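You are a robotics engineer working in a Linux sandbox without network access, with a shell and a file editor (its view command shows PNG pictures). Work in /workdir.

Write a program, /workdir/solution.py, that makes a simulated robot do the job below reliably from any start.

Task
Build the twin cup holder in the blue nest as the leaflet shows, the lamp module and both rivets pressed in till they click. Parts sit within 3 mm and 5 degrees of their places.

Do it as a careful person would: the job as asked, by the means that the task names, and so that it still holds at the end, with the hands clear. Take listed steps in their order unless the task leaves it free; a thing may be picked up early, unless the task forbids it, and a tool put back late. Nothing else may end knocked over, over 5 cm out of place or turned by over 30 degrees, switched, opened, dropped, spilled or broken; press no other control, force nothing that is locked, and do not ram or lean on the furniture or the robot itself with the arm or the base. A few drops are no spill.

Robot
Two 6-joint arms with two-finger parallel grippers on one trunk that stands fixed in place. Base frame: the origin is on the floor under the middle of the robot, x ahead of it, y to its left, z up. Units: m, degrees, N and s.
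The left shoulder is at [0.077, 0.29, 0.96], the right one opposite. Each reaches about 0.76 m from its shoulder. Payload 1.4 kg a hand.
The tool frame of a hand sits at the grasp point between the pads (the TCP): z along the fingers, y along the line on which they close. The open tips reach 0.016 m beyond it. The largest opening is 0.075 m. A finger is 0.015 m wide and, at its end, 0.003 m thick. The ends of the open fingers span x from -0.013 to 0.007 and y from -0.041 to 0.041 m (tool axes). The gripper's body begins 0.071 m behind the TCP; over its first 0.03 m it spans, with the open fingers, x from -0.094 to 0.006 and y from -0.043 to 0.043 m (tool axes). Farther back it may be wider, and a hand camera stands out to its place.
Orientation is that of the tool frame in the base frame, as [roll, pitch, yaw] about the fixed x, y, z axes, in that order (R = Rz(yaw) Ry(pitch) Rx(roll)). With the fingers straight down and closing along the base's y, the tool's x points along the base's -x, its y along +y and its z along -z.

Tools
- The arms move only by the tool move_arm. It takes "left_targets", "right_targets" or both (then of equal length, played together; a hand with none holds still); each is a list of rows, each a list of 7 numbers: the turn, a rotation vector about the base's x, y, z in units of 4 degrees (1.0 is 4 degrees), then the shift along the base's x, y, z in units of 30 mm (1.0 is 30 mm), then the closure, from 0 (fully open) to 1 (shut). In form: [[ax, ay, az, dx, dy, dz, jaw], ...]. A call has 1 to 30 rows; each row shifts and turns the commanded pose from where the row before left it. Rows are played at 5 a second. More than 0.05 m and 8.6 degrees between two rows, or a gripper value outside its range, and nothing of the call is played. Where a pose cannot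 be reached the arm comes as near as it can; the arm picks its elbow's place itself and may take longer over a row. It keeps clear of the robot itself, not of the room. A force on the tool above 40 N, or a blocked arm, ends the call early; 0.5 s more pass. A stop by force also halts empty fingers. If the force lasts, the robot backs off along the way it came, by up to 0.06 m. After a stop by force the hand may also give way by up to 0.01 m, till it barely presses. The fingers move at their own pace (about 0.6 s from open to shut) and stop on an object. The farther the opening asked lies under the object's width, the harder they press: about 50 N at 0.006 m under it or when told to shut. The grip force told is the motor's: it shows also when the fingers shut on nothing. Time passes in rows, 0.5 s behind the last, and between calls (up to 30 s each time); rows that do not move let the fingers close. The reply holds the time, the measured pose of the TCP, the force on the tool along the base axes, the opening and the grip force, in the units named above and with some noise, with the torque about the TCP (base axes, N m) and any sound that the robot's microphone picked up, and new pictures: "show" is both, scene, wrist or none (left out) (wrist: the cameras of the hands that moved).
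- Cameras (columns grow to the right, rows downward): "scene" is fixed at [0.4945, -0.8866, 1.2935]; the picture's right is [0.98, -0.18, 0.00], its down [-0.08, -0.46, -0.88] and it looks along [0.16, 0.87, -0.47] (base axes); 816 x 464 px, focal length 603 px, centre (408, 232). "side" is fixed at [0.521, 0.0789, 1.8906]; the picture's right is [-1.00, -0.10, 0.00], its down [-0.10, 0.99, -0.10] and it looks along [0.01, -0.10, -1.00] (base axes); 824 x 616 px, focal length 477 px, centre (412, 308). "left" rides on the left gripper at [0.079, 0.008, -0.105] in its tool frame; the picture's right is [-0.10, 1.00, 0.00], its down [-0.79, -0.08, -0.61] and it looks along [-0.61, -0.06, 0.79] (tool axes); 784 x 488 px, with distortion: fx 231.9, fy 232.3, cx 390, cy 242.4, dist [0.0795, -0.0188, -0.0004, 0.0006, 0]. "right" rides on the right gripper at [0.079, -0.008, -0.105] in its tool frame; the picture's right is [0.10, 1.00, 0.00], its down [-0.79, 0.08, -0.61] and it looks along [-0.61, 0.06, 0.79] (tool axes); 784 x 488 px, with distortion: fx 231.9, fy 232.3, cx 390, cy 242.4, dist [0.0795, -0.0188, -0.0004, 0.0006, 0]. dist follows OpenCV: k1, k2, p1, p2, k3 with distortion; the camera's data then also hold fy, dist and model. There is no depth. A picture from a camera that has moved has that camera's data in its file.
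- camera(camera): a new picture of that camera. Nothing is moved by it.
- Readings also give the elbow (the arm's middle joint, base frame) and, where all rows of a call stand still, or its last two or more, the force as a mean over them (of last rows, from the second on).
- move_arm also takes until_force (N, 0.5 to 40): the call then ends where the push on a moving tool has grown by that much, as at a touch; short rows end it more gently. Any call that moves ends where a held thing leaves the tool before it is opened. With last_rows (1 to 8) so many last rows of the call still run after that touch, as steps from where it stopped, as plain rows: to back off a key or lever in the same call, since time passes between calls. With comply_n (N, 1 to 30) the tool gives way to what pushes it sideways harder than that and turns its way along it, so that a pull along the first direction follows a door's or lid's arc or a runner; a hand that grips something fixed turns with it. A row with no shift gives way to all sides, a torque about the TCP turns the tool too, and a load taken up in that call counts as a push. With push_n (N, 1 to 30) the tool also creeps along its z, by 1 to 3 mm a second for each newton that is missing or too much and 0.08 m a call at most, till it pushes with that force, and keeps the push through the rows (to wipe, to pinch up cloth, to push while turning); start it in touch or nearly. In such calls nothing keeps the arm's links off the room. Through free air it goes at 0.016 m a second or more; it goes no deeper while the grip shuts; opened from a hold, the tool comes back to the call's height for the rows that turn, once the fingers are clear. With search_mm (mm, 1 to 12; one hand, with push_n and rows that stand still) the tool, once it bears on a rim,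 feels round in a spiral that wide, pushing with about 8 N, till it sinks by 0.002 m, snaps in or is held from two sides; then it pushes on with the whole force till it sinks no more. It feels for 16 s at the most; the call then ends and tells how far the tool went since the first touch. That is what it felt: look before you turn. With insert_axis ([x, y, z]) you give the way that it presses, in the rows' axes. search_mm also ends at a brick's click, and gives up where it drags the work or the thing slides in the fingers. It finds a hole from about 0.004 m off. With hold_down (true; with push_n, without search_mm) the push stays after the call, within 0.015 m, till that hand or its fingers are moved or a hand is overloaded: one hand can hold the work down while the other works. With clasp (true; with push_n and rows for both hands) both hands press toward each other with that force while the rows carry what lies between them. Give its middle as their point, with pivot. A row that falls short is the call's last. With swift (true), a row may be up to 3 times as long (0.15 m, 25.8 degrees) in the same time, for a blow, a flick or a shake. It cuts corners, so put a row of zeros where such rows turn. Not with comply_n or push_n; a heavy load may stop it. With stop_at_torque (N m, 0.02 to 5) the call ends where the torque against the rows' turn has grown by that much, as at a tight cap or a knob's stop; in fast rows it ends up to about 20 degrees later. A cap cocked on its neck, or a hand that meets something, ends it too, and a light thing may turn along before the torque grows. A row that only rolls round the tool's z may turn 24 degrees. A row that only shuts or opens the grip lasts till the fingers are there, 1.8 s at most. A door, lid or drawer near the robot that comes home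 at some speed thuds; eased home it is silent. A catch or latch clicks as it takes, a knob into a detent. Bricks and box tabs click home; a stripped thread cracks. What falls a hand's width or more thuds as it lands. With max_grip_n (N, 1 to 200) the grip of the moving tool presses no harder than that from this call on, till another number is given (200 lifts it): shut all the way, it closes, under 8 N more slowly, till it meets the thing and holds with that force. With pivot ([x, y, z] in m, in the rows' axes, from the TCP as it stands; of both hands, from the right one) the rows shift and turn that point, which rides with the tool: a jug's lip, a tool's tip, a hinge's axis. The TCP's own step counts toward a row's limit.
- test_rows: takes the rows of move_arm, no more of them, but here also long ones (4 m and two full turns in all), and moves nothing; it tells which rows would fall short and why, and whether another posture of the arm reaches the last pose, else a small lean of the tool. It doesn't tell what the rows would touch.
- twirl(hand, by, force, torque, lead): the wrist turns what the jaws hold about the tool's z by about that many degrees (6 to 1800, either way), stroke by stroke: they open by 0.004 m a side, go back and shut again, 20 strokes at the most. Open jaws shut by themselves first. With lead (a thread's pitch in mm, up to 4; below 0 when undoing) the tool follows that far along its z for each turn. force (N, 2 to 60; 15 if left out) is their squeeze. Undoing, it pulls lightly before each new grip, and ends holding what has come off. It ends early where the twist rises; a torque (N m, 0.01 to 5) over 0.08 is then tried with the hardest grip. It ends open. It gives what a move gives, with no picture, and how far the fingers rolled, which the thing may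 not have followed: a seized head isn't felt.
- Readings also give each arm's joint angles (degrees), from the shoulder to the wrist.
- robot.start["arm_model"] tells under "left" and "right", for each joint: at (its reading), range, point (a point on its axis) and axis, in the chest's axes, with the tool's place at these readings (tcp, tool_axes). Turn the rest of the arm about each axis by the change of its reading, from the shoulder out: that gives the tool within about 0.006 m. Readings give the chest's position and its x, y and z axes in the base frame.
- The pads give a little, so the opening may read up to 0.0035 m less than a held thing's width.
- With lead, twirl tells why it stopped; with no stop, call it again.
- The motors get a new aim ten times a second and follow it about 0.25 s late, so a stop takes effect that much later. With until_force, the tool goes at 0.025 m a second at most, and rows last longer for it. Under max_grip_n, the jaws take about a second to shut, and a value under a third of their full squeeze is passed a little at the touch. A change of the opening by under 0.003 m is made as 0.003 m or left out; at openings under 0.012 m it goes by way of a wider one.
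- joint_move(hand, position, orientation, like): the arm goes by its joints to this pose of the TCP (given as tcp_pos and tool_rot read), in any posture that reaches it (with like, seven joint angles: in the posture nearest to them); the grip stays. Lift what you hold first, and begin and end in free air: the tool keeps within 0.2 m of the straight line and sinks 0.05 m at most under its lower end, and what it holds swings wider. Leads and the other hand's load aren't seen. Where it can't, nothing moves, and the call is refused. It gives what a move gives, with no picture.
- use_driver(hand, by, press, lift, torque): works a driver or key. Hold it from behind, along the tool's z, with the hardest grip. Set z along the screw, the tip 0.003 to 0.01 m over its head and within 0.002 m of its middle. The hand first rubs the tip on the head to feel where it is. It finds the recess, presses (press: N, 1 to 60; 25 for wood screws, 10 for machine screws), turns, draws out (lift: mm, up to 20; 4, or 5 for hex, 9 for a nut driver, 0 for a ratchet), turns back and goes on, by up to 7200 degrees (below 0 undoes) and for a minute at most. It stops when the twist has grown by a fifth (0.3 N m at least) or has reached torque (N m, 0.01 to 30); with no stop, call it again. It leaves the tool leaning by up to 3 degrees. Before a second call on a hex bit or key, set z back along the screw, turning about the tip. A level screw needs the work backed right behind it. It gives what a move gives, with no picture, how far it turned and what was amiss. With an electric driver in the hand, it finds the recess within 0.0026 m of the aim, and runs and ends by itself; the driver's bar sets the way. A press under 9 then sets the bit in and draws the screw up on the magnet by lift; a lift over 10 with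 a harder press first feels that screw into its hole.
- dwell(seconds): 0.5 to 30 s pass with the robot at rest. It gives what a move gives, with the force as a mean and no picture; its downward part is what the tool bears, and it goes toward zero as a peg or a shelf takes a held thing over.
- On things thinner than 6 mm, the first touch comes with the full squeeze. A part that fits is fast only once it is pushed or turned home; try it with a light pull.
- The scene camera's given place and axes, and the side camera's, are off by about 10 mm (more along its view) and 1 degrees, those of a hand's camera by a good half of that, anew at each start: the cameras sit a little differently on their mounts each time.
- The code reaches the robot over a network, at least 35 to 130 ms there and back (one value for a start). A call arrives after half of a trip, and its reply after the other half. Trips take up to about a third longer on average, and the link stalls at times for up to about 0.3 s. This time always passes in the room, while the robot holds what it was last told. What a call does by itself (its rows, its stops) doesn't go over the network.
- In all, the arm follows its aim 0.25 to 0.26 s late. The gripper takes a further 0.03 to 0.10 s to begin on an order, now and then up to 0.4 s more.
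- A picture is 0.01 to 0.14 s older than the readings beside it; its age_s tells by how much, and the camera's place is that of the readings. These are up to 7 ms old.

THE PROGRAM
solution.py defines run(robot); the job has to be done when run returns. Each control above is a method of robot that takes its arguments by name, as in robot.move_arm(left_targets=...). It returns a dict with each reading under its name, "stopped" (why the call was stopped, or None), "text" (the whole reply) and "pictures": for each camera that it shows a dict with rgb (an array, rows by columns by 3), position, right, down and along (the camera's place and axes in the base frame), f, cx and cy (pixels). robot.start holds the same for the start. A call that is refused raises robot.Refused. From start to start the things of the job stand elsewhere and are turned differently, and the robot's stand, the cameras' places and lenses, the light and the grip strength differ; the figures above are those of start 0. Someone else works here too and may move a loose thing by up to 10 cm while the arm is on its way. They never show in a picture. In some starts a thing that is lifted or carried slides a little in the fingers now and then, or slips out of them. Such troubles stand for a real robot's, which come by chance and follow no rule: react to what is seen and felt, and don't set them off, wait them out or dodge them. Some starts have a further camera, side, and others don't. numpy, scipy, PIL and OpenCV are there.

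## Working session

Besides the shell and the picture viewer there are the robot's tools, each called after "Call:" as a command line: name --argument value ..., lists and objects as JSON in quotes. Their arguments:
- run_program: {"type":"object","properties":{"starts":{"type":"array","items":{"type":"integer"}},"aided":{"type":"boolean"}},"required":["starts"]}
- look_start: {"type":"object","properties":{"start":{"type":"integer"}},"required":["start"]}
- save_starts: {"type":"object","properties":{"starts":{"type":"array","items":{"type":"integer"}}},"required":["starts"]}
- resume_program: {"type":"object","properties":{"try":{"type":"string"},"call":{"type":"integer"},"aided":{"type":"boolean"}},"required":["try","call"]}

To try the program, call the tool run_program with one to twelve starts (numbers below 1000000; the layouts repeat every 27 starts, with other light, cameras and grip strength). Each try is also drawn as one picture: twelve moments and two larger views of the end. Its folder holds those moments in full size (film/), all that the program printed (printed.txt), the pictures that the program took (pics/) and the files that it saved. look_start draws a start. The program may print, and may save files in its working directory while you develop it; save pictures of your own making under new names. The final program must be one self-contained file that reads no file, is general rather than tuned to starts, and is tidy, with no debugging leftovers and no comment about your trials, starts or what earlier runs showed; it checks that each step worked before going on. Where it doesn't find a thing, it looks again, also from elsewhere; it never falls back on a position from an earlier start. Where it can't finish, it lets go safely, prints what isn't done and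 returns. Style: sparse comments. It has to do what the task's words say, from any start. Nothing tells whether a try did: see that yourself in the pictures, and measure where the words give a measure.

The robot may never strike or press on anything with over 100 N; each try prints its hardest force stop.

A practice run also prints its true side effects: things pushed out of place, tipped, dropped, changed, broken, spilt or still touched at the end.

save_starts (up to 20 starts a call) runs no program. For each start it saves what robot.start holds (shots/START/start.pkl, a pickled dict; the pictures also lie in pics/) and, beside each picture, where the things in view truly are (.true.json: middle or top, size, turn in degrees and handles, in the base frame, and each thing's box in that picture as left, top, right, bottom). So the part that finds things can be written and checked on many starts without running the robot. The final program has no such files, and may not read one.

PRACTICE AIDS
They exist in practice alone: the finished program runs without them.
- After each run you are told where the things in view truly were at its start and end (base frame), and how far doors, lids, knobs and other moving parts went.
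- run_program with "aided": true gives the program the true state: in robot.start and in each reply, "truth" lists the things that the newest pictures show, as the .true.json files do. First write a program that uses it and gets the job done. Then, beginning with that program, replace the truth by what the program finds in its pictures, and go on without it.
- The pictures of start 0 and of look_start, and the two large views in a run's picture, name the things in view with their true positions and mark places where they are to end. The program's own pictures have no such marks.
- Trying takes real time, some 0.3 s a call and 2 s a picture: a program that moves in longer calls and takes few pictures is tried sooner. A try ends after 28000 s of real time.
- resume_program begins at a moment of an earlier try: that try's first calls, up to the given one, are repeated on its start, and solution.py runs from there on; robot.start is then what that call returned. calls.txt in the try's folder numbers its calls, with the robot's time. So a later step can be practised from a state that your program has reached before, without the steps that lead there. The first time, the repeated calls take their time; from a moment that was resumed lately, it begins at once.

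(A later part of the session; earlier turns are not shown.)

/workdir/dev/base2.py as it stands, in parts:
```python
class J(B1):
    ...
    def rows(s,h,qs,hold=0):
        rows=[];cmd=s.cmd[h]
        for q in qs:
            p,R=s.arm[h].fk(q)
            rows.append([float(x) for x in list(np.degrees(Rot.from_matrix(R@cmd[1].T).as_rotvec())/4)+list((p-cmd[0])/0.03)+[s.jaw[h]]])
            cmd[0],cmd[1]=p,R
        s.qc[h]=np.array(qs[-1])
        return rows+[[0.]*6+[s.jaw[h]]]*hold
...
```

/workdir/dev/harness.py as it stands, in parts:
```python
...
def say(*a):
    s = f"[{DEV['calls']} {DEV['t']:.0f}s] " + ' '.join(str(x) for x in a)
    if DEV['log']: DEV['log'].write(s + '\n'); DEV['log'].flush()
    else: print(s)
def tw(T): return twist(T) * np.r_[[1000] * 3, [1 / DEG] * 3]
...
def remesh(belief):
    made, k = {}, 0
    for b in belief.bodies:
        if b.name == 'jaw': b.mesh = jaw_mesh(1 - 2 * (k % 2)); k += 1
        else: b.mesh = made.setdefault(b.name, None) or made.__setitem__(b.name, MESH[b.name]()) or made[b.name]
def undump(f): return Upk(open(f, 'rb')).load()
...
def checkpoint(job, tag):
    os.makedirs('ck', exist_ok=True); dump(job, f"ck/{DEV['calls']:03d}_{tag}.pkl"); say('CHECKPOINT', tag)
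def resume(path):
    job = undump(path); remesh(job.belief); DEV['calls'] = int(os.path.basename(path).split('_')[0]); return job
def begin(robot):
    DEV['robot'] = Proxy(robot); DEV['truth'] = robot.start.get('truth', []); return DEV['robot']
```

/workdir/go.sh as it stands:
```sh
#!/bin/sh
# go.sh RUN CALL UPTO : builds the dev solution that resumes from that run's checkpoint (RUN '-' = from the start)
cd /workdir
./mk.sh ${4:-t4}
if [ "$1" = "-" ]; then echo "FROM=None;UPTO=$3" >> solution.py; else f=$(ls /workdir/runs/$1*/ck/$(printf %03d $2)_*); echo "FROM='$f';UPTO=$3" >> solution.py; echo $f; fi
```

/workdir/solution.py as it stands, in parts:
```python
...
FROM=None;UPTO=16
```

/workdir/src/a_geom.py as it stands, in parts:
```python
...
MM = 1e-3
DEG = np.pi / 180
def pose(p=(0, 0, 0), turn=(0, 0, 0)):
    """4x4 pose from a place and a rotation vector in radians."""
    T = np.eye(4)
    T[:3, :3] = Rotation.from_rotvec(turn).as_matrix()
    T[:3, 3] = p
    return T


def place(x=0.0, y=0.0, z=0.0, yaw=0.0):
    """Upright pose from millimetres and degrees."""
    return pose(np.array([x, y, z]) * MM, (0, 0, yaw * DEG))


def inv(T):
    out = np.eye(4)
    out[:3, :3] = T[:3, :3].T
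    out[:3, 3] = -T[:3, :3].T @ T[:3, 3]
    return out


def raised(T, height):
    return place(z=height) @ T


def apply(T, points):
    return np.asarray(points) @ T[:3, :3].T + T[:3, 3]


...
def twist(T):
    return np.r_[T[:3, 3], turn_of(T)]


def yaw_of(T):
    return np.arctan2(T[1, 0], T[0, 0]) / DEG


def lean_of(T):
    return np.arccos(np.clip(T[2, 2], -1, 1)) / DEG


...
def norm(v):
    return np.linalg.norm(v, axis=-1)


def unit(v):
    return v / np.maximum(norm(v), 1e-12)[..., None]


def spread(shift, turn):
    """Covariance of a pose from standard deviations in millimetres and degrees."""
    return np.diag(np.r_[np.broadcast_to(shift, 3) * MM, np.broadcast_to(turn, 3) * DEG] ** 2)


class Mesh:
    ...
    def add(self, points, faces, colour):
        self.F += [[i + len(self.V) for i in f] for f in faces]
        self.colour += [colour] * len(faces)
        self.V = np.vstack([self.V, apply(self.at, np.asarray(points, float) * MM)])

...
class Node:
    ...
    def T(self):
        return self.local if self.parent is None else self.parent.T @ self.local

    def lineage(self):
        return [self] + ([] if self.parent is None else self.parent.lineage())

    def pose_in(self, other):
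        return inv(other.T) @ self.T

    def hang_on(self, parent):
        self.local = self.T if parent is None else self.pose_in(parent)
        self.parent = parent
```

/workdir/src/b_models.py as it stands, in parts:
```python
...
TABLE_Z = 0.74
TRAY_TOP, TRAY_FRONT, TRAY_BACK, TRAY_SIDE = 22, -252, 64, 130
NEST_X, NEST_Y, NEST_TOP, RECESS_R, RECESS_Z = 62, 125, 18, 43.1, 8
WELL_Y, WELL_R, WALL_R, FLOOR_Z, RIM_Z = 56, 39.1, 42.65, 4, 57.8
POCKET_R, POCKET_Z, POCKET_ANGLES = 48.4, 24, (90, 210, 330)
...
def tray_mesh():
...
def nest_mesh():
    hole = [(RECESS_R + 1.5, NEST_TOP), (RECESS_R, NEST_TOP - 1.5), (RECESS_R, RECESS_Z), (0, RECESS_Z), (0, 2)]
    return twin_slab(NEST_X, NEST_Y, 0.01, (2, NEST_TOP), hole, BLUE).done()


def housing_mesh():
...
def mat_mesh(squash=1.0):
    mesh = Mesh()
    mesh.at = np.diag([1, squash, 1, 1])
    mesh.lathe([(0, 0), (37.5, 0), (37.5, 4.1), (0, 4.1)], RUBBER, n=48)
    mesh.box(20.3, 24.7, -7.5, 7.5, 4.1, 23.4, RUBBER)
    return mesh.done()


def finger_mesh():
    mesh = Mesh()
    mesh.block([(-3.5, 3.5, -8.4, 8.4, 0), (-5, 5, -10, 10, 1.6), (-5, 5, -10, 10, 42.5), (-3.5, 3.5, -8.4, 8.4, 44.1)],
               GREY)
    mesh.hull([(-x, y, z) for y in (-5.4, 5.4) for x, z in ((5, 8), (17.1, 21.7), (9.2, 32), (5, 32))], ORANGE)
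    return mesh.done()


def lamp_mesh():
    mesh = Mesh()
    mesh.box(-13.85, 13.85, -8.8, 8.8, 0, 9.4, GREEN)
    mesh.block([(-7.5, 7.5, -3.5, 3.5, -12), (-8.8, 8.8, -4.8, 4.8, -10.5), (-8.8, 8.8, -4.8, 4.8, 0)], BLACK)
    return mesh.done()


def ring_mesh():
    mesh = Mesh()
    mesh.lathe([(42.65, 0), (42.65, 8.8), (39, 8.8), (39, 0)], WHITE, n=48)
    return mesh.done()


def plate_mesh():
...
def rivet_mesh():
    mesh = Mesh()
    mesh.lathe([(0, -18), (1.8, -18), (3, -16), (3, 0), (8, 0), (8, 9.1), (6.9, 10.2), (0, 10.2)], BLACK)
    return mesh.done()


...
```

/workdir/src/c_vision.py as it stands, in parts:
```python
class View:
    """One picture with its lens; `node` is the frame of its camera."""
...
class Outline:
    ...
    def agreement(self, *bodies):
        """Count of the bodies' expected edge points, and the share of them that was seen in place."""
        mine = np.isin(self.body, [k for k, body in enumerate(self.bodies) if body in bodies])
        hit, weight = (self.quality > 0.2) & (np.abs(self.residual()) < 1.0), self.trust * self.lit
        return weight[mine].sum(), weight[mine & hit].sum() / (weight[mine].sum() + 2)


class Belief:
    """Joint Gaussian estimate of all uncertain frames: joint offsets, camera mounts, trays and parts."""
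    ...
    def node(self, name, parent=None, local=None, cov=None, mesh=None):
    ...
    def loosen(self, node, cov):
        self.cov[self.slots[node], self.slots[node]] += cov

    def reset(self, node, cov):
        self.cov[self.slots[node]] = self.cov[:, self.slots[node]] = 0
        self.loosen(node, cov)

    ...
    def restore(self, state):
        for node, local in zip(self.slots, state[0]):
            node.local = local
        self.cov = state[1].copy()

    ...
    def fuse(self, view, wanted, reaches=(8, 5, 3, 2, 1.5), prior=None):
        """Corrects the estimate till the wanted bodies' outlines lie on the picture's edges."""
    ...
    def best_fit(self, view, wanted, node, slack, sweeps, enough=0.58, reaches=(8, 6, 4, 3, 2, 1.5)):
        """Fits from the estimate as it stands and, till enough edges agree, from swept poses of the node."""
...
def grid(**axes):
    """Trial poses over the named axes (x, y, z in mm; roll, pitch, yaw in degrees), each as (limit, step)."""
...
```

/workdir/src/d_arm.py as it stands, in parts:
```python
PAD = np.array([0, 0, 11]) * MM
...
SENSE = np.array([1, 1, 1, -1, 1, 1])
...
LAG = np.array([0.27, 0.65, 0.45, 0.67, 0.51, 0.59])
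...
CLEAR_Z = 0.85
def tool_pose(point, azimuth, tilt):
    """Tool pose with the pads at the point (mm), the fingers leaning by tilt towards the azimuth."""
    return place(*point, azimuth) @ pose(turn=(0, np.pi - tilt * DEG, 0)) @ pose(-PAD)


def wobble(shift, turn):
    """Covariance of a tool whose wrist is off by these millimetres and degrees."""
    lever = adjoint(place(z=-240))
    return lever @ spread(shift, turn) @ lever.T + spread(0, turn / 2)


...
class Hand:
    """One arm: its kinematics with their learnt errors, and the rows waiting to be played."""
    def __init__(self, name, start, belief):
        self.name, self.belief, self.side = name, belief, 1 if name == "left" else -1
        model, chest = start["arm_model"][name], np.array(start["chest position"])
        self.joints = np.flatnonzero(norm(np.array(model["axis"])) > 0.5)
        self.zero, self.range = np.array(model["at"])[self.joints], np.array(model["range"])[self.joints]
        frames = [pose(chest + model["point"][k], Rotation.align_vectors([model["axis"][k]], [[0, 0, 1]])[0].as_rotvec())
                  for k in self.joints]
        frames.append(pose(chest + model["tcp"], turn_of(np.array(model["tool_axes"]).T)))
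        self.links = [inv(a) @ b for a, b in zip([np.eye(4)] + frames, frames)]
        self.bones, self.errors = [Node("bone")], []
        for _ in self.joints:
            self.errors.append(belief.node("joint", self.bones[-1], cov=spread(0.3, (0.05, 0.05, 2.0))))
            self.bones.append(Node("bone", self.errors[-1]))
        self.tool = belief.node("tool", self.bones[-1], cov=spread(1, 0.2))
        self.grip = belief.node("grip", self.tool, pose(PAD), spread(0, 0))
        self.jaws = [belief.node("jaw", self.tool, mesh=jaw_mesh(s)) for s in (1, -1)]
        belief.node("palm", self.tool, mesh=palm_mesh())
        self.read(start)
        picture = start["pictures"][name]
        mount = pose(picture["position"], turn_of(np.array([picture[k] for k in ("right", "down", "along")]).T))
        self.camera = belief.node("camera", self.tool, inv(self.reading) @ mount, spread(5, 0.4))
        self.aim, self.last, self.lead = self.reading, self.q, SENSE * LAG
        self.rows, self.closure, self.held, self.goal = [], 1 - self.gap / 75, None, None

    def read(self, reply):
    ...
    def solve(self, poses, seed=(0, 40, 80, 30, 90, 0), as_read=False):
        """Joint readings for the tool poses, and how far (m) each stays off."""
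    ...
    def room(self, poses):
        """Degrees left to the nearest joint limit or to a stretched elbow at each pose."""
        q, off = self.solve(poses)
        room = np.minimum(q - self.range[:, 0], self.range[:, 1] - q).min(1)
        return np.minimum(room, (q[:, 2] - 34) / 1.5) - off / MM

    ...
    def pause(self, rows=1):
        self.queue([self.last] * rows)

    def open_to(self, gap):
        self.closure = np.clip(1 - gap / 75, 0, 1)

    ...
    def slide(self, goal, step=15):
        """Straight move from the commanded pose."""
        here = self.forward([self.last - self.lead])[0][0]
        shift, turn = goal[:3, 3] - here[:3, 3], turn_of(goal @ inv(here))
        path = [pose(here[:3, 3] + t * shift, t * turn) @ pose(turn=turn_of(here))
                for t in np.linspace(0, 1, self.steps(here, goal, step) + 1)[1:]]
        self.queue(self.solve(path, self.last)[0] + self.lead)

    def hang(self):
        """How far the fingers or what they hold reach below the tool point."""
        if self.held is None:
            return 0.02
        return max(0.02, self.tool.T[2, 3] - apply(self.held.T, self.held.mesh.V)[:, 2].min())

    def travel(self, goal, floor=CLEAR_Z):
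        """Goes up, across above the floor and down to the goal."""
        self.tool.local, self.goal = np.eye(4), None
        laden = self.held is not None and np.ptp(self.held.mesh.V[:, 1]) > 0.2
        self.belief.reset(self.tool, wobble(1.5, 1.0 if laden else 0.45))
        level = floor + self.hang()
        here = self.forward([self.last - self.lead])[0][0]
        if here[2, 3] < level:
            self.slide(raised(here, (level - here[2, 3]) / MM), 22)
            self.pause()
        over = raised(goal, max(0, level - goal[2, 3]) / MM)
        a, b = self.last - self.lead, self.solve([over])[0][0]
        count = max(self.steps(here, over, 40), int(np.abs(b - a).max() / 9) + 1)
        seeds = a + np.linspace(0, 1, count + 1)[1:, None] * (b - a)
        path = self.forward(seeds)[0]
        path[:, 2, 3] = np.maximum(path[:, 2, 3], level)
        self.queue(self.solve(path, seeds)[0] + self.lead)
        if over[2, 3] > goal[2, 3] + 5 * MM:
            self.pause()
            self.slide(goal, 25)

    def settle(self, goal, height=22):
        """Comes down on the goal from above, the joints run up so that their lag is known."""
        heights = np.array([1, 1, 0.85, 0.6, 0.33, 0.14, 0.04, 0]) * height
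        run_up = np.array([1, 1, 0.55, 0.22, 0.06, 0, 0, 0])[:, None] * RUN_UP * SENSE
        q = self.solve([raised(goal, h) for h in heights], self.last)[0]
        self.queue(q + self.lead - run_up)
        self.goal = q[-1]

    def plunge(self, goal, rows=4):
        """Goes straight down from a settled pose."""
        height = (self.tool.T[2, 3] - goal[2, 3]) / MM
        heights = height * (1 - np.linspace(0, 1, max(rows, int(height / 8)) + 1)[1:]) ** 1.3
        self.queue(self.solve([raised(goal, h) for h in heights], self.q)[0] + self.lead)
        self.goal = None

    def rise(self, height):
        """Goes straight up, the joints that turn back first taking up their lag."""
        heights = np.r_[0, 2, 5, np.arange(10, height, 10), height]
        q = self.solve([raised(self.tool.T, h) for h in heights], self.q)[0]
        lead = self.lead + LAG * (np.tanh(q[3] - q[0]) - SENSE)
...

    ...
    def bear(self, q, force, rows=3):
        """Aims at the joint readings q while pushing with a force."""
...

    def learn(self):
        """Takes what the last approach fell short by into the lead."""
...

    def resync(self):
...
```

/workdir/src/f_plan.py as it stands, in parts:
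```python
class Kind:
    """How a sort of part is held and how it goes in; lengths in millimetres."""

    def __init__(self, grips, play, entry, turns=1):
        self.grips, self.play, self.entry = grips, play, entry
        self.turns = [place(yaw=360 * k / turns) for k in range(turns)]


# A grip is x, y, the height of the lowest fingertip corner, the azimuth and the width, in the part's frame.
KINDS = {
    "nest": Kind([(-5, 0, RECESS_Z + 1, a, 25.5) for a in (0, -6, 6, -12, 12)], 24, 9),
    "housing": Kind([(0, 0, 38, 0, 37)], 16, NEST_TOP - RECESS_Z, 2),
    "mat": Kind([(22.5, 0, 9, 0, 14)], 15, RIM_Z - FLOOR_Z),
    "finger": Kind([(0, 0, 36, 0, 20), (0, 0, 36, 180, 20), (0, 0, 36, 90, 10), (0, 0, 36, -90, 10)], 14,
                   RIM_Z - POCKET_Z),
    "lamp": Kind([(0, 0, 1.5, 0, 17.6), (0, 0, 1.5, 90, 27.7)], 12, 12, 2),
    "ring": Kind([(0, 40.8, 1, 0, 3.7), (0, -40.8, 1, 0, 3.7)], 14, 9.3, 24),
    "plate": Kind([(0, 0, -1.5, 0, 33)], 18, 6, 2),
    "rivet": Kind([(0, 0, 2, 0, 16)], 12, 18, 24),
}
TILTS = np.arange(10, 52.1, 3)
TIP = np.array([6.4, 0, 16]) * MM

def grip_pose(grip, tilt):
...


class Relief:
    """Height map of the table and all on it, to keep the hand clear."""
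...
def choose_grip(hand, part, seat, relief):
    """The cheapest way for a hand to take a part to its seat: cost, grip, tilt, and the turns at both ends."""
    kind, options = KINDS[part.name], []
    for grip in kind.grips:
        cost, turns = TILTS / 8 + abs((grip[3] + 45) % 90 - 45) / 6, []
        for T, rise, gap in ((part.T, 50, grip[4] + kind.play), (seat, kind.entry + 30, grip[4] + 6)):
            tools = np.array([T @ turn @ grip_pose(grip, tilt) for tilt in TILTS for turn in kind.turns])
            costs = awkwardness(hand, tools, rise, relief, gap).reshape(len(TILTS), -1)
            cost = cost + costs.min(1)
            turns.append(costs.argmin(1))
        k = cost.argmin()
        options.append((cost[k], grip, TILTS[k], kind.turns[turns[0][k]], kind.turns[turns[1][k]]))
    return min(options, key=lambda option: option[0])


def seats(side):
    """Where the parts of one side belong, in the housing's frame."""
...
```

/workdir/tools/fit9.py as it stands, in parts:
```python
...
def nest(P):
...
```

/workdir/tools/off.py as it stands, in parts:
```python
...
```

```bash
cd /workdir; cat > src/e_cell.py <<'E'


class GiveUp(Exception):
    """The job cannot be finished."""


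class Lost(Exception):
    """A thing is not where it was thought to be."""


class Blocked(Exception):
    """A move through free air ended early."""


def on_table(shift, turn):
    return spread((shift, shift, 0), (0, 0, turn))


HAND_SWEEPS = (grid(x=(14, 2), y=(14, 2), z=(15, 3)), 2, 2), (grid(x=(32, 4), y=(32, 4), z=(28, 4)), 3, 3)
GRIP_SWEEPS = (grid(x=(10.5, 1.5), z=(10.5, 1.5), pitch=(24, 3)), 2, 3),
NEAR, WIDE = (7, 5, 3, 2, 1.5), (12, 9, 6, 4, 3, 2, 1.5)


class Cell:
    """The robot together with what it knows of the table."""

    def __init__(self, robot):
        self.robot, self.belief, self.clicks = robot, Belief(), 0
        self.hands = [Hand(name, robot.start, self.belief) for name in ("left", "right")]
        self.nest = self.belief.node("nest", None, place(z=-500), spread(0, 0), nest_mesh())
        self.trays, self.kits = {}, {}
        for hand in self.hands:
            tray = self.trays[hand] = self.belief.node("tray", None, place(z=-500), spread(0, 0), tray_mesh())
            kit = [("mat", mat_mesh(), -134, 87, 0), ("ring", ring_mesh(), -134, -24, 7),
                   ("rivet", rivet_mesh(), -134, -110, 0)]
            kit += [("finger", finger_mesh(), -220, y, -10.3) for y in (-20, 35, 90)]
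            kit += ([("housing", housing_mesh(), 0, 0, 0)] if hand.side > 0 else
                    [("plate", plate_mesh(), 0, 0, 7), ("lamp", lamp_mesh(), -220, -85, 0)])
            self.kits[hand] = [self.belief.node(name, tray, place(*at), spread((0.5, 0.5, 0.2), (0.3, 0.3, 1)), mesh)
                               for name, mesh, *at in kit]

    def parts(self, name):
        return [body for body in self.belief.bodies if body.name == name]

    def around(self, base):
        """The base and all that stands on it."""
        return [body for body in self.belief.bodies if base in body.lineage()]

    def play(self, show="none", touching=False):
        """Plays the waiting rows of both hands together; returns the last reply."""
        moving, reply = [hand for hand in self.hands if hand.rows], None
        while any(hand.rows for hand in moving):
            count, targets = min(30, max(len(hand.rows) for hand in moving)), {}
            for hand in moving:
                still = [[0.0] * 6 + [float(hand.closure)]] * count
                targets[hand.name + "_targets"], hand.rows = (hand.rows + still)[:count], hand.rows[count:]
            reply = self.robot.move_arm(**targets, show="none" if any(hand.rows for hand in moving) else show)
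            self.clicks += "snap" in reply["text"]
            cut_short = reply["stopped"] or "out of reach" in reply["text"]
            for hand in self.hands:
                hand.read(reply)
                if cut_short:
                    hand.resync()
            if cut_short and not touching:
                raise Blocked()
        for hand in moving:
            hand.learn()
        return reply

    def anchor(self, hand):
        """Restates the commanded pose outright, since rows only add to it."""
        self.play()
        angles = np.zeros(7)
        angles[hand.joints] = hand.q
        turn = Rotation.from_matrix(hand.aim[:3, :3]).as_euler("xyz", degrees=True)
        try:
            hand.read(self.robot.joint_move(hand=hand.name, position=hand.aim[:3, 3].tolist(),
                                            orientation=turn.tolist(), like=angles.tolist()))
            hand.lead = SENSE * LAG
        except self.robot.Refused:
            say('anchor refused')
            pass

    def picture(self, hand):
        """Plays what is waiting and takes a picture with this hand's camera."""
        if any(other.rows for other in self.hands if other is not hand):
            self.play()
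        if not hand.rows:
            hand.pause()
        reply = self.play("wrist")
        self.belief.loosen(hand.tool, wobble(0.4, 0.08))
        return View(reply["pictures"][hand.name], hand.camera)

    def fit_held(self, hand, view):
        """Sees how the held part sits in the fingers, where it may have slid."""
        self.belief.loosen(hand.grip, spread((0.4, 0.02, 0.4), (0.1, 0.8, 0.1)))
        outline = self.belief.best_fit(view, [hand.held], hand.grip, spread((4, 0.3, 4), (1, 10, 1)), GRIP_SWEEPS,
                                       0.8 * hand.held_share, (4, 3, 2, 1.5))
        hand.held_share = outline.agreement(hand.held)[1]

    def fit_scene(self, hand, view, bodies):
        """Sees where the hand stands among the bodies; returns their outline."""
        arrived, hand.arrived = hand.arrived, False
        return self.belief.best_fit(view, bodies, hand.tool, wobble(5, 0.5), HAND_SWEEPS, 0.65 if arrived else 0.5,
                                    WIDE if arrived else NEAR)

    def look(self, hand, thing):
        """Takes a picture and fits what is held, and the thing with all that stands round it."""
        view, bodies = self.picture(hand), self.around(thing.lineage()[-1])
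        if hand.held is not None:
            self.fit_held(hand, view)
        state = self.belief.state()
        outline = self.fit_scene(hand, view, bodies)
        if outline.agreement(*bodies)[1] < 0.35:
            self.belief.restore(state)
            raise Lost(thing)
        return outline

    def spots(self, view, mask, height):
        """Where the mask's patches lie on a level plane, with their pixel counts."""
        _, _, stats, centres = cv2.connectedComponentsWithStats(mask.astype(np.uint8))
        camera = view.node.T
        rays = view.rays(centres) @ camera[:3, :3].T
        points = camera[:3, 3] + rays * ((height - camera[2, 3]) / np.minimum(rays[:, 2:], -1e-3))
        keep = (points[:, 0] > 0.2) & (points[:, 0] < 0.82) & (stats[:, 4] >= 6) & (np.arange(len(points)) > 0)
        return points[keep] / MM, stats[keep, 4]

    def find_camera(self, hand, view):
        """Finds how the camera sits on the hand from the fingers in its picture."""
        state, sweep = self.belief.state(), (grid(x=(15, 1.5), y=(16.5, 1.5), z=(15, 3)), 2, 2)
        outline = self.belief.best_fit(view, hand.jaws, hand.camera, spread(0, 0), [sweep], 0.8, NEAR)
        if outline.agreement(*hand.jaws)[1] > 0.55:
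            return True
        self.belief.restore(state)
        return False

    def find_tray(self, hand, view):
        """Finds the hand's tray by its row of three orange noses."""
        red, green, blue = view.image.transpose(2, 0, 1)
        noses, _ = self.spots(view, (red > 1.7 * green + 8) & (red > 2.2 * blue + 8), 0.776)
        noses, tray, state = noses[noses[:, 1] * hand.side > 0], self.trays[hand], self.belief.state()
        for a in noses:
            for b in noses:
                span, middle = b - a, (a + b) / 2
                if 85 < span[1] < 140 and abs(span[0]) < 45 and norm(noses - middle).min() < 9:
                    yaw = np.arctan2(-span[0], span[1]) / DEG
                    tray.local = place(*middle[:2], TABLE_Z / MM + TRAY_TOP, yaw) @ place(231, -35)
                    self.belief.reset(tray, on_table(80, 10))
                    outline = self.belief.fuse(view, self.around(tray), (10, 14, 14, 10, 8, 5, 3, 2, 1.5))
                    if outline.agreement(*self.around(tray))[1] > 0.55:
                        return True
                    self.belief.restore(state)
        return False

    def find_nest(self, view):
        """Finds the blue nest, with whatever stands in it."""
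        red, green, blue = view.image.transpose(2, 0, 1)
        patches, areas = self.spots(view, (blue > 1.6 * red + 8) & (blue > 1.15 * green), TABLE_Z + NEST_TOP * MM)
        near = np.abs(patches[:, 1]) < 300
        if not near.any() or areas[near].max() < 150:
            return False
        state, bodies = self.belief.state(), self.around(self.nest)
        self.nest.local = place(*patches[near][areas[near].argmax(), :2], TABLE_Z / MM, yaw_of(self.nest.T))
        self.belief.reset(self.nest, on_table(60, 15))
        sweep = grid(x=(70, 5), y=(90, 5), yaw=(32, 4)), 3, 3
        if self.belief.best_fit(view, bodies, self.nest, spread(0, 0), [sweep], 0.7).agreement(*bodies)[1] > 0.45:
            return True
        self.belief.restore(state)
        return False

    def survey(self):
        """Finds the camera mounts, both trays and the nest, from further viewpoints where one is missed."""
        mounted, trays, nest_seen = set(), set(), False
        views = ((340, 230, 1010, 0, 20, 75), (400, 150, 960, -25, 35, 20), (380, 300, 980, 10, 15, 60),
                 (330, 120, 1000, -15, 25, 40), (420, 220, 950, -10, 25, 75), (300, 260, 960, 0, 10, 50))
        for k, (x, y, z, azimuth, tilt, gap) in enumerate(views):
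            if k >= 2 and nest_seen and len(trays) == 2:
                return
            for hand in self.hands:
                hand.open_to(gap)
                hand.travel(tool_pose((x, hand.side * y, z), hand.side * azimuth, tilt))
                hand.pause(2)
            self.play(touching=True)
            for hand in self.hands:
                view = self.picture(hand)
                if hand in mounted:
                    self.belief.fuse(view, hand.jaws, (2, 1.5))
                elif self.find_camera(hand, view):
                    mounted.add(hand)
                else:
                    continue
                if hand in trays:
                    self.fit_scene(hand, view, self.around(self.trays[hand]))
                elif self.find_tray(hand, view):
                    trays.add(hand)
                if k >= 1 and hand in trays:
                    nest_seen = self.find_nest(view) or nest_seen
        if not nest_seen or len(trays) < 2:
            raise GiveUp("the nest and both trays were not found")
E
python3 - <<'E'
def sub(f,a,b):
    s=open(f).read(); assert s.count(a)==1,(f,a,s.count(a)); open(f,'w').write(s.replace(a,b))
a='/workdir/src/d_arm.py'
sub(a,"self.tool.local, self.goal = np.eye(4), None","self.tool.local, self.goal, self.arrived = np.eye(4), None, True")
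sub(a,'''        self.rows, self.closure, self.held, self.goal = [], 1 - self.gap / 75, None, None
''','''        self.rows, self.closure, self.goal, self.arrived = [], 1 - self.gap / 75, None, True
        self.held, self.held_share, self.idle_lead, self.picked_at = None, 0, self.lead, None
''')
f='/workdir/src/f_plan.py'
sub(f,'''    def __init__(self, grips, play, entry, turns=1):
        self.grips, self.play, self.entry = grips, play, entry
''','''    def __init__(self, grips, play, entry, caught, turns=1):
        self.grips, self.play, self.entry, self.caught = grips, play, entry, caught
''')
s=open(f).read();i=s.index('# A grip is');j=s.index('TILTS =')
open(f,'w').write(s[:i]+'''# A grip is x, y, the height of the lowest fingertip corner, the azimuth and the width, in the part's frame.
# Then come the extra opening, the heights over the seat at which a part enters and is surely in, and its symmetry.
KINDS = {
    "nest": Kind([(-5, y, RECESS_Z + 1, a, 25.5) for y in (0, -112, 112) for a in (0, -6, 6, -12, 12)], 24, 9, 0),
    "housing": Kind([(0, 0, 38, 0, 37)], 16, NEST_TOP - RECESS_Z, 5, 2),
    "mat": Kind([(22.5, 0, 9, 0, 14)], 15, RIM_Z - FLOOR_Z, 4),
    "finger": Kind([(0, 0, 36, 0, 20), (0, 0, 36, 180, 20), (0, 0, 36, 90, 10), (0, 0, 36, -90, 10)], 14,
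                   RIM_Z - POCKET_Z, 6),
    "lamp": Kind([(0, 0, 1.5, 0, 17.6), (0, 0, 1.5, 90, 27.7)], 12, 12, 9.7, 2),
    "ring": Kind([(0, 40.8, 1, 0, 3.7), (0, -40.8, 1, 0, 3.7)], 14, 10, 4, 24),
    "plate": Kind([(0, 0, -1.5, 0, 33)], 18, 5, 4.2, 2),
    "rivet": Kind([(0, 0, 2, 0, 16)], 12, 18, 10, 24),
}
'''+s[j:])
sub(f,"cost, turns = TILTS / 8 + abs((grip[3] + 45) % 90 - 45) / 6, []","cost, turns = TILTS / 8 + abs((grip[3] + 45) % 90 - 45) / 6 + 6 * (abs(grip[1]) > 100), []")
E
cat > src/g_job.py <<'E'


def level(T, height):
    return place(*T[:2, 3] / MM, height / MM, yaw_of(T))


def towards(T, goal, shift, turn):
    """The pose that lies at most so many millimetres and degrees from T on the way to the goal."""
    way, angle = (goal[:3, 3] - T[:3, 3]) / MM, yaw_of(inv(T) @ goal)
    way *= min(1, shift / max(norm(way), 1e-6))
    return place(*way) @ T @ place(yaw=np.clip(angle, -turn, turn))


def astray(part, T):
    """How far (mm) the part's corners lie sideways from where they would be at the pose T."""
    return norm((apply(part.T, part.mesh.V) - apply(T, part.mesh.V))[:, :2]).max() / MM


def height_over(part, T):
    return (inv(T) @ part.T)[2, 3] / MM


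def nearest_turn(part, T):
    """The pose T, turned by the part's symmetry to match the part best."""
    return min((T @ turn for turn in KINDS[part.name].turns), key=lambda to: abs(yaw_of(inv(to) @ part.T)))


def sits_at(part, T):
    off = inv(nearest_turn(part, T)) @ part.T
    turned = abs(yaw_of(off)) > 4 and len(KINDS[part.name].turns) <= 2
    return norm(off[:2, 3]) < 2.7 * MM and off[2, 3] < 2.5 * MM and lean_of(off) < 4 and not turned


class Handling(Cell):
    """Finding, taking and letting go."""

    def relief(self):
        return Relief([b for b in self.belief.bodies if not any(hand.tool in b.lineage() for hand in self.hands)])

    def park(self, hand):
        goal = tool_pose((330, hand.side * 380, 980), 0, 10)
        if norm((goal - hand.tool.T)[:3, 3]) > 40 * MM:
            hand.travel(goal)

    def make_way(self, hand):
        for other in self.hands:
            if other is not hand:
                self.park(other)
        self.anchor(hand)

    def withdraw(self, hand):
        """Takes the hand straight up from whatever it was doing."""
        if hand.held is None and hand.closure > 0.99:
            hand.open_to(hand.gap + 8)
            hand.pause(2)
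        hand.rise(max(15, (CLEAR_Z + hand.hang() - hand.tool.T[2, 3]) / MM))
        self.play(touching=True)

    def overlook(self, hand, thing, k):
        """A picture of the place where the thing was, from the k-th viewpoint."""
        x, y, _ = thing.T[:3, 3] / MM
        back, aside, up = ((30, 0, 930), (80, 70, 950), (90, -60, 990), (0, 40, 990))[k]
        point = np.array([np.clip(x - back, 290, 470), hand.side * max(hand.side * y + aside, 20), up])
        views = [tool_pose(point - [shy, 0, 0], np.arctan2(y - point[1], 250) / DEG, tilt)
                 for shy in (0, 30, 60) for tilt in (12, 22, 32)]
        self.make_way(hand)
        if hand.held is None:
            hand.open_to(75)
        hand.travel(views[np.minimum(hand.room(views), 15).argmax()])
        hand.pause(2)
        return self.picture(hand)

    def seek_nest(self, hand):
        for k in range(4):
            view = self.overlook(hand, self.nest, k)
            self.fit_scene(hand, view, [body for tray in self.trays.values() for body in self.around(tray)])
            if self.find_nest(view):
                say('nest at', tw(self.nest.T))
                return
        raise GiveUp("the nest was not found again")

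    def seek(self, hand, part):
        """Looks for a part round its last known place."""
        others = [b for b in self.belief.bodies if b is not part and b.name not in ("jaw", "palm")]
        for k in range(4):
            view, last = self.overlook(hand, part, k), part.local
            part.local = place(z=-500)
            self.fit_scene(hand, view, others)
            part.local = last
            state = self.belief.state()
            self.belief.reset(part, spread((40, 40, 0.5), (1, 1, 20)))
            sweep = grid(x=(112, 3.5), y=(112, 3.5), yaw=(20, 5) if len(KINDS[part.name].turns) <= 2 else (0, 1)), 3, 4
            outline = self.belief.best_fit(view, [part], part, spread(0, 0), [sweep], 0.65)
            say('seek', part.name, outline.agreement(part), tw(inv(last) @ part.local))
            if outline.agreement(part)[1] > 0.5 and all(norm((part.T - b.T)[:3, 3]) > 12 * MM for b in self.parts(part.name)
                                                         if b is not part):
                return
            self.belief.restore(state)
        raise GiveUp(f"a {part.name} was not found again")

    def hover(self, hand, thing, hold, height):
        """Brings the tool that far over its pose `hold` on the thing, watching the thing."""
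        hand.travel(raised(thing.T @ hold, height + 50))
        hand.settle(raised(thing.T @ hold, height + 26))
        for k in range(5):
            count, share = self.look(hand, thing).agreement(thing)
            if share < 0.35 and count > 10:
                raise Lost(thing)
            miss = norm((hand.tool.T - raised(thing.T @ hold, height))[:3, 3]) / MM
            say('fetch miss', miss, hand.lead)
            if miss < 2 or k == 4:
                break
            hand.settle(raised(thing.T @ hold, height))

    def fetch(self, hand, part, grip, tilt):
        """Lowers the open fingers round a part and grips it."""
        hold = grip_pose(grip, tilt)
        self.make_way(hand)
        hand.open_to(grip[4] + KINDS[part.name].play)
        self.hover(hand, part, hold, part.mesh.V[:, 2].max() / MM - grip[2] + 4)
        hand.plunge(part.T @ hold)
        self.play(touching=True)
        say('at part', tw(inv(part.T @ hold) @ hand.tool.T))
        if (hand.tool.T - part.T @ hold)[2, 3] > 4.5 * MM:
            raise Blocked()
        hand.open_to(0)
        hand.pause(2)
        self.play(touching=True)
        say('gap', hand.gap)
        if abs(hand.gap + 0.7 - grip[4]) > min(3, grip[4] / 2):
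            raise Lost(part)
        hand.grip.local, hand.idle_lead, hand.picked_at = pose(PAD), hand.lead, (part.parent, part.local)
        ideal = inv(hold @ pose(PAD))
        off = twist(part.pose_in(hand.grip) @ inv(ideal)) * [1, 0, 1, 0, 1, 0]
        part.parent, part.local, hand.held, hand.held_share = hand.grip, pose(off[:3], off[3:]) @ ideal, part, 0.65
        self.belief.reset(part, spread(0, 0))
        self.belief.reset(hand.grip, spread((1, 0.5, 1), (0.7, 2, 0.7)))
        if part.name == "mat":
            part.mesh = mat_mesh((hand.gap + 0.5) / 15)

    def let_go(self, hand, parent, play=7):
        part, hand.held, hand.lead = hand.held, None, hand.idle_lead
        hand.bear(hand.q, np.zeros(3))
        hand.pause()
        hand.open_to(hand.gap + play + 1 + 2 * (part.name in ("mat", "plate")))
        hand.pause(2)
        part.hang_on(parent)
        self.belief.reset(part, spread(1.5, 2))
        if part.name == "mat":
            part.mesh = mat_mesh()
        self.play(touching=True)
        hand.rise(45)


class Job(Handling):
    def __init__(self, robot):
        super().__init__(robot)
        self.housing, self.home, self.fitted = self.parts("housing")[0], None, []

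    def slide_nest(self, hand, goal, force, lift):
        """Slides the nest, which goes with the hand, along the table."""
        hold = hand.tool.pose_in(self.nest)
        heading = unit((goal - self.nest.T)[:3, 3])
        for _ in range(20):
            here = level(hand.tool.T @ inv(hold), TABLE_Z)
            way = (goal - here)[:3, 3]
            say('slide', tw(here), force, hand.last - hand.q, tw(inv(here @ hold) @ hand.tool.T), hand.force)
            if way @ heading < 8 * MM:
                break
            target = towards(here, goal, 35, abs(yaw_of(inv(here) @ goal)) * 45 * MM / norm(way))
            hand.bear(hand.solve([target @ hold], hand.q)[0][0], force * (unit(way) + [0, 0, lift]), 5)
            if self.play(touching=True)["stopped"]:
                break
            force = np.clip(force + 0.1 * (target @ hold - hand.tool.T)[:3, 3] @ unit(way) / MM, 5, 20)

    def draw_nest(self):
        """Draws the nest to the table's front, where the hands can work on it from above."""
        corners = [apply(self.trays[h].T, np.array([TRAY_FRONT, -h.side * TRAY_SIDE, 0]) * MM) for h in self.hands]
        x, y, _ = np.mean(corners, 0) / MM
        goal = place(max(440, x + 25), y, TABLE_Z / MM)
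        for _ in range(6):
            off = inv(goal) @ self.nest.T
            if self.home is not None and off[0, 3] < 20 * MM and abs(off[1, 3]) < 30 * MM and abs(yaw_of(off)) < 8:
                break
            relief = self.relief()
            options = [(*choose_grip(hand, self.nest, goal, relief)[:3], hand) for hand in self.hands]
            cost, grip, tilt, hand = min(options, key=lambda option: option[0])
            say('nest', hand.name, cost, grip, tilt, tw(goal))
            if cost > 50:
                break
            try:
                self.fetch(hand, self.nest, grip, tilt)
                if self.home is None:
                    self.home = level(self.nest.T, TABLE_Z)
                # As it slides, the nest turns square to the jaws.
                self.nest.local = self.nest.local @ place(yaw=grip[3])
                self.slide_nest(hand, goal, 11, 0.55)
                self.let_go(hand, None, 18)
            except (Lost, Blocked):
                self.withdraw(hand)
            self.seek_nest(hand)
        if self.nest.T[0, 3] > goal[0, 3] + 60 * MM:
            raise GiveUp("the nest could not be brought within reach")

    def return_nest(self):
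        """Pushes the nest back to where it stood, with the open fingertips on its front face."""
        hold = grip_pose((-NEST_X - 3, 0, 5.5, 0, 0), 44)
        for _ in range(4):
            if self.home is None or (self.home - self.nest.T)[0, 3] < 25 * MM:
                break
            hand = max(self.hands, key=lambda hand: hand.room([self.nest.T @ hold, self.home @ hold]).min())
            try:
                self.make_way(hand)
                hand.open_to(75)
                self.hover(hand, self.nest, place(-14) @ hold, 8)
                hand.plunge(self.nest.T @ place(-14) @ hold)
                hand.slide(self.nest.T @ hold, 5)
                self.play(touching=True)
                touch = hand.tool.pose_in(self.nest)
                self.slide_nest(hand, self.home @ place(-8), 8, -0.45)
                self.nest.local = level(hand.tool.T @ inv(touch), TABLE_Z)
                hand.bear(hand.solve([self.nest.T @ place(-25, 0, 8) @ hold], hand.q)[0][0], np.zeros(3), 4)
                hand.slide(self.nest.T @ place(-45, 0, 100) @ hold)
                self.play(touching=True)
            except (Lost, Blocked):
                self.withdraw(hand)
            self.seek_nest(hand)

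    def shake(self, hand, goal):
        """Bears lightly down on the held part while circling, so that it finds its way in."""
        q = hand.solve([goal], hand.q)[0][0]
        hand.bear(q, np.array([0, 0, -4]))
        for angle in np.arange(12) * 60 * DEG:
            hand.bear(q, np.array([1.2 * np.cos(angle), 1.2 * np.sin(angle), -4]), 1)
        hand.bear(q, np.array([0, 0, -3]), 1)
        self.play(touching=True)

    def lower(self, hand, parent, seat, nudge):
        """Lines the held part up over its seat and puts it in; tells whether it went in."""
        part, kind = hand.held, KINDS[hand.held.name]

        def over(height):
            return raised(parent.T @ seat @ nudge, height) @ hand.tool.pose_in(part)

        hand.settle(over(kind.entry + 26))
        self.look(hand, parent)
        for k in range(7):
            hand.settle(over(kind.entry + 5))
            self.look(hand, parent)
            say('place miss', astray(part, parent.T @ seat @ nudge).round(2), tw(inv(parent.T @ seat) @ part.T), hand.lead, 'grip', tw(inv(pose(PAD)) @ hand.grip.local))
            if astray(part, parent.T @ seat @ nudge) < 0.9 + 0.15 * k:
                break
        hand.plunge(over(-1))
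        self.play(touching=True)
        say('plunged', tw(inv(parent.T @ seat) @ part.T))
        if height_over(part, parent.T @ seat) > 1.5 and part.name not in ("ring", "plate"):
            self.shake(hand, over(height_over(part, parent.T @ seat) - 2))
            say('shaken', tw(inv(parent.T @ seat) @ part.T))
        self.look(hand, parent)
        say('seen', tw(inv(parent.T @ seat) @ part.T))
        return height_over(part, parent.T @ seat) < kind.caught

    def press(self, hand, goal, clicks):
        """Presses straight down, harder and harder, till there has been a further click."""
        q = hand.solve([goal], hand.q)[0][0]
        for force in (7, 13, 18, 22, 26, 30, 34):
            if self.clicks > clicks:
                break
            hand.bear(q, np.array([0, 0, -force]))
            stopped = self.play(touching=True)["stopped"]
            say('press', force, hand.force, hand.last - hand.q, tw(inv(goal) @ hand.tool.T))
            if stopped:
                break
        hand.bear(hand.q, np.array([0, 0, -1]))
        self.play(touching=True)

    def tamp(self, hand, part, seat, clicks):
        """Presses a part that stands in its hole home with the shut fingertips."""
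        top = part.mesh.V[:, 2].max() / MM
        holds = [inv(part.T) @ pose(part.T[:3, 3]) @ grip_pose((5, 0, top, 0, 0), tilt) for tilt in TILTS]
        hold = holds[np.minimum(hand.room([part.T @ hold for hold in holds]), 10).argmax()]
        hand.open_to(0)
        self.hover(hand, part, hold, 4)
        hand.plunge(part.T @ hold)
        self.press(hand, nearest_turn(part, seat) @ hold, clicks)
        hand.rise(45)

    def deliver(self, hand, parent, seat):
        """Takes the held part to its seat and leaves it there."""
        part, clicks = hand.held, self.clicks
        hand.rise(30)
        hand.travel(raised(parent.T @ seat, KINDS[part.name].entry + 50) @ hand.tool.pose_in(part))
        for x, y in ((0, 0), (0, 0), (-1.3, 0), (1.3, 0), (0, 1.3), (0, -1.3), (0, 0)):
            if self.lower(hand, parent, seat, place(x, y)):
                break
            hand.rise(25)
        else:
            raise GiveUp(f"a {part.name} would not go in")
        if part.name in SNAPPING:
            self.press(hand, parent.T @ seat @ hand.tool.pose_in(part), clicks)
            self.look(hand, parent)
        self.let_go(hand, parent)

    def choose(self, owner, parts, seat):
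        """The hand and part that suit a seat best, with the grip, the tilt and the turns at both ends."""
        relief, options = self.relief(), []
        for hand in sorted(self.hands, key=lambda hand: hand is not owner):
            for part in parts:
                if not options or min(option[0] for option in options) > 8:
                    options.append((*choose_grip(hand, part, seat, relief), hand, part))
        cost, *choice = min(options, key=lambda option: option[0])
        say('INSTALL', parts[0].name, choice[4].name, cost, choice[0], choice[1], yaw_of(choice[2]), yaw_of(choice[3]))
        if cost > 50:
            raise GiveUp(f"a {parts[0].name} lies where it cannot be taken")
        return choice

    def install(self, owner, name, parent, seat):
        """Fits one part, trying again till it is seen in its seat."""
        parts = [part for part in dict.fromkeys(self.kits[owner] + self.parts(name))
                 if part.name == name and part not in self.fitted]
        hand, clicks = owner, self.clicks
        for _ in range(8):
            try:
                if hand.held is None:
                    grip, tilt, turn, twirl, hand, part = self.choose(hand, parts, parent.T @ seat)
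                    part.local, seat, parts = part.local @ turn, seat @ twirl, [part]
                    self.fetch(hand, part, grip, tilt)
                self.deliver(hand, parent, seat)
                count, share = self.look(hand, parent).agreement(part)
                say('RESULT', name, tw(inv(seat) @ part.local), count, share)
                if share < 0.35 and count > 15:
                    raise Lost(part)
                for _ in range(2):
                    if name in SNAPPING and self.clicks == clicks and astray(part, parent.T @ seat) < 4:
                        self.tamp(hand, part, parent.T @ seat, clicks)
                if self.clicks > clicks if name in SNAPPING else sits_at(part, parent.T @ seat):
                    self.fitted.append(part)
                    return
            except Blocked:
                say('BLOCKED')
                for each in self.hands:
                    self.withdraw(each)
                self.anchor(hand)
            except Lost as lost:
                say('LOST', lost.args[0].name)
                self.withdraw(hand)
                if lost.args[0] is parent:
                    self.seek_nest(hand)
                else:
                    self.seek(hand, part)
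        raise GiveUp(f"a {name} could not be fitted")

    def steps(self):
        """The leaflet's order of work."""
        left, right = self.hands
        steps = [(left, "housing", self.nest, place(z=RECESS_Z))]
        for name in ("mat", "finger", "lamp", "ring", "plate", "rivet"):
            for hand in [right] if name in ("lamp", "plate") else self.hands:
                steps += [(hand, name, self.housing, seat) for seat in seats(hand.side)[name]]
        return steps
E
sed -i 's/^TILTS = np.arange/SNAPPING = ("lamp", "rivet")\nTILTS = np.arange/' src/f_plan.py
cat > dev/t4.py <<'E'
def run(robot):
    r=begin(robot)
    if FROM: 
        c = resume(FROM)
        for hand in c.hands: hand.read(robot.start)
    else:
        c=Job(r);c.survey();checkpoint(c,'survey')
    try:
        if c.home is None:
            c.draw_nest();checkpoint(c,'drawn')
        for k,s in list(enumerate(c.steps()))[len(c.fitted):UPTO]:
            c.install(*s);checkpoint(c,f'{k}{s[1]}')
        if UPTO>15:
            c.return_nest()
            for h in c.hands: c.park(h)
            c.play()
    except (GiveUp,Lost,Blocked) as e:
        say('GIVEUP',repr(e));print('GIVEUP',repr(e), len(c.fitted));checkpoint(c,'lost')
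E
./go.sh - 0 3; cat > /tmp/a.py <<'E'
exec(open('/workdir/tools/off.py').read())
c=undump(glob.glob('/workdir/runs/021_start3/ck/*lost*')[0]);remesh(c.belief)
for x,y,yaw in((718,46,13),(718,46,0),(735,0,0),(750,0,10),(681,2,-16),(640,0,0)):
  c.nest.local=place(x,y,740,yaw);r=c.relief();t=time.time()
  print(x,y,yaw,[choose_grip(h,c.nest,place(460,46,740),r)[:3] for h in c.hands],time.time()-t)
E
python3 /tmp/a.py
```

```text
718 46 13 [(np.float64(12.271694103942647), (-5, 112, 9, 0, 25.5), np.float64(49.0)), (np.float64(201.2227444736307), (-5, -112, 9, 0, 25.5), np.float64(52.0))] 3.2749762535095215
718 46 0 [(np.float64(12.585545186146724), (-5, 112, 9, 0, 25.5), np.float64(52.0)), (np.float64(72.92424038629554), (-5, -112, 9, 6, 25.5), np.float64(52.0))] 3.377469778060913
735 0 0 [(np.float64(21.167610599409443), (-5, 112, 9, -12, 25.5), np.float64(52.0)), (np.float64(126.9509975046942), (-5, -112, 9, 12, 25.5), np.float64(52.0))] 2.28315806388855
750 0 10 [(np.float64(72.79013702838779), (-5, 112, 9, -12, 25.5), np.float64(52.0)), (np.float64(421.62585031409475), (-5, -112, 9, 12, 25.5), np.float64(52.0))] 1.8477983474731445
681 2 -16 [(np.float64(8.729814751020323), (-5, 0, 9, 0, 25.5), np.float64(52.0)), (np.float64(63.7500945163405), (-5, -112, 9, 0, 25.5), np.float64(46.0))] 1.8985176086425781
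640 0 0 [(np.float64(6.512891288464407), (-5, 0, 9, 0, 25.5), np.float64(52.0)), (np.float64(6.50521608689611), (-5, 0, 9, 0, 25.5), np.float64(52.0))] 1.9387643337249756
```

```bash
cd /workdir && ls && wc -l src/*.py dev/harness.py dev/t4.py && cat mk.sh go.sh
```

```text
__pycache__
dev
go.sh
mk.sh
old
pics
runs
shots
solution.py
src
start0
tools
v
  152 src/a_geom.py
  134 src/b_models.py
  299 src/c_vision.py
  191 src/d_arm.py
  199 src/e_cell.py
   91 src/f_plan.py
  360 src/g_job.py
   69 dev/harness.py
   18 dev/t4.py
 1513 total
#!/bin/sh
# mk.sh [dev file]: builds solution.py
cd /workdir
if [ -n "$1" ]; then cat src/*.py dev/harness.py dev/$1.py > solution.py; else cat src/*.py > solution.py; fi
python3 -m py_compile solution.py
#!/bin/sh
# go.sh RUN CALL UPTO : builds the dev solution that resumes from that run's checkpoint (RUN '-' = from the start)
cd /workdir
./mk.sh ${4:-t4}
if [ "$1" = "-" ]; then echo "FROM=None;UPTO=$3" >> solution.py; else f=$(ls /workdir/runs/$1*/ck/$(printf %03d $2)_*); echo "FROM='$f';UPTO=$3" >> solution.py; echo $f; fi
```

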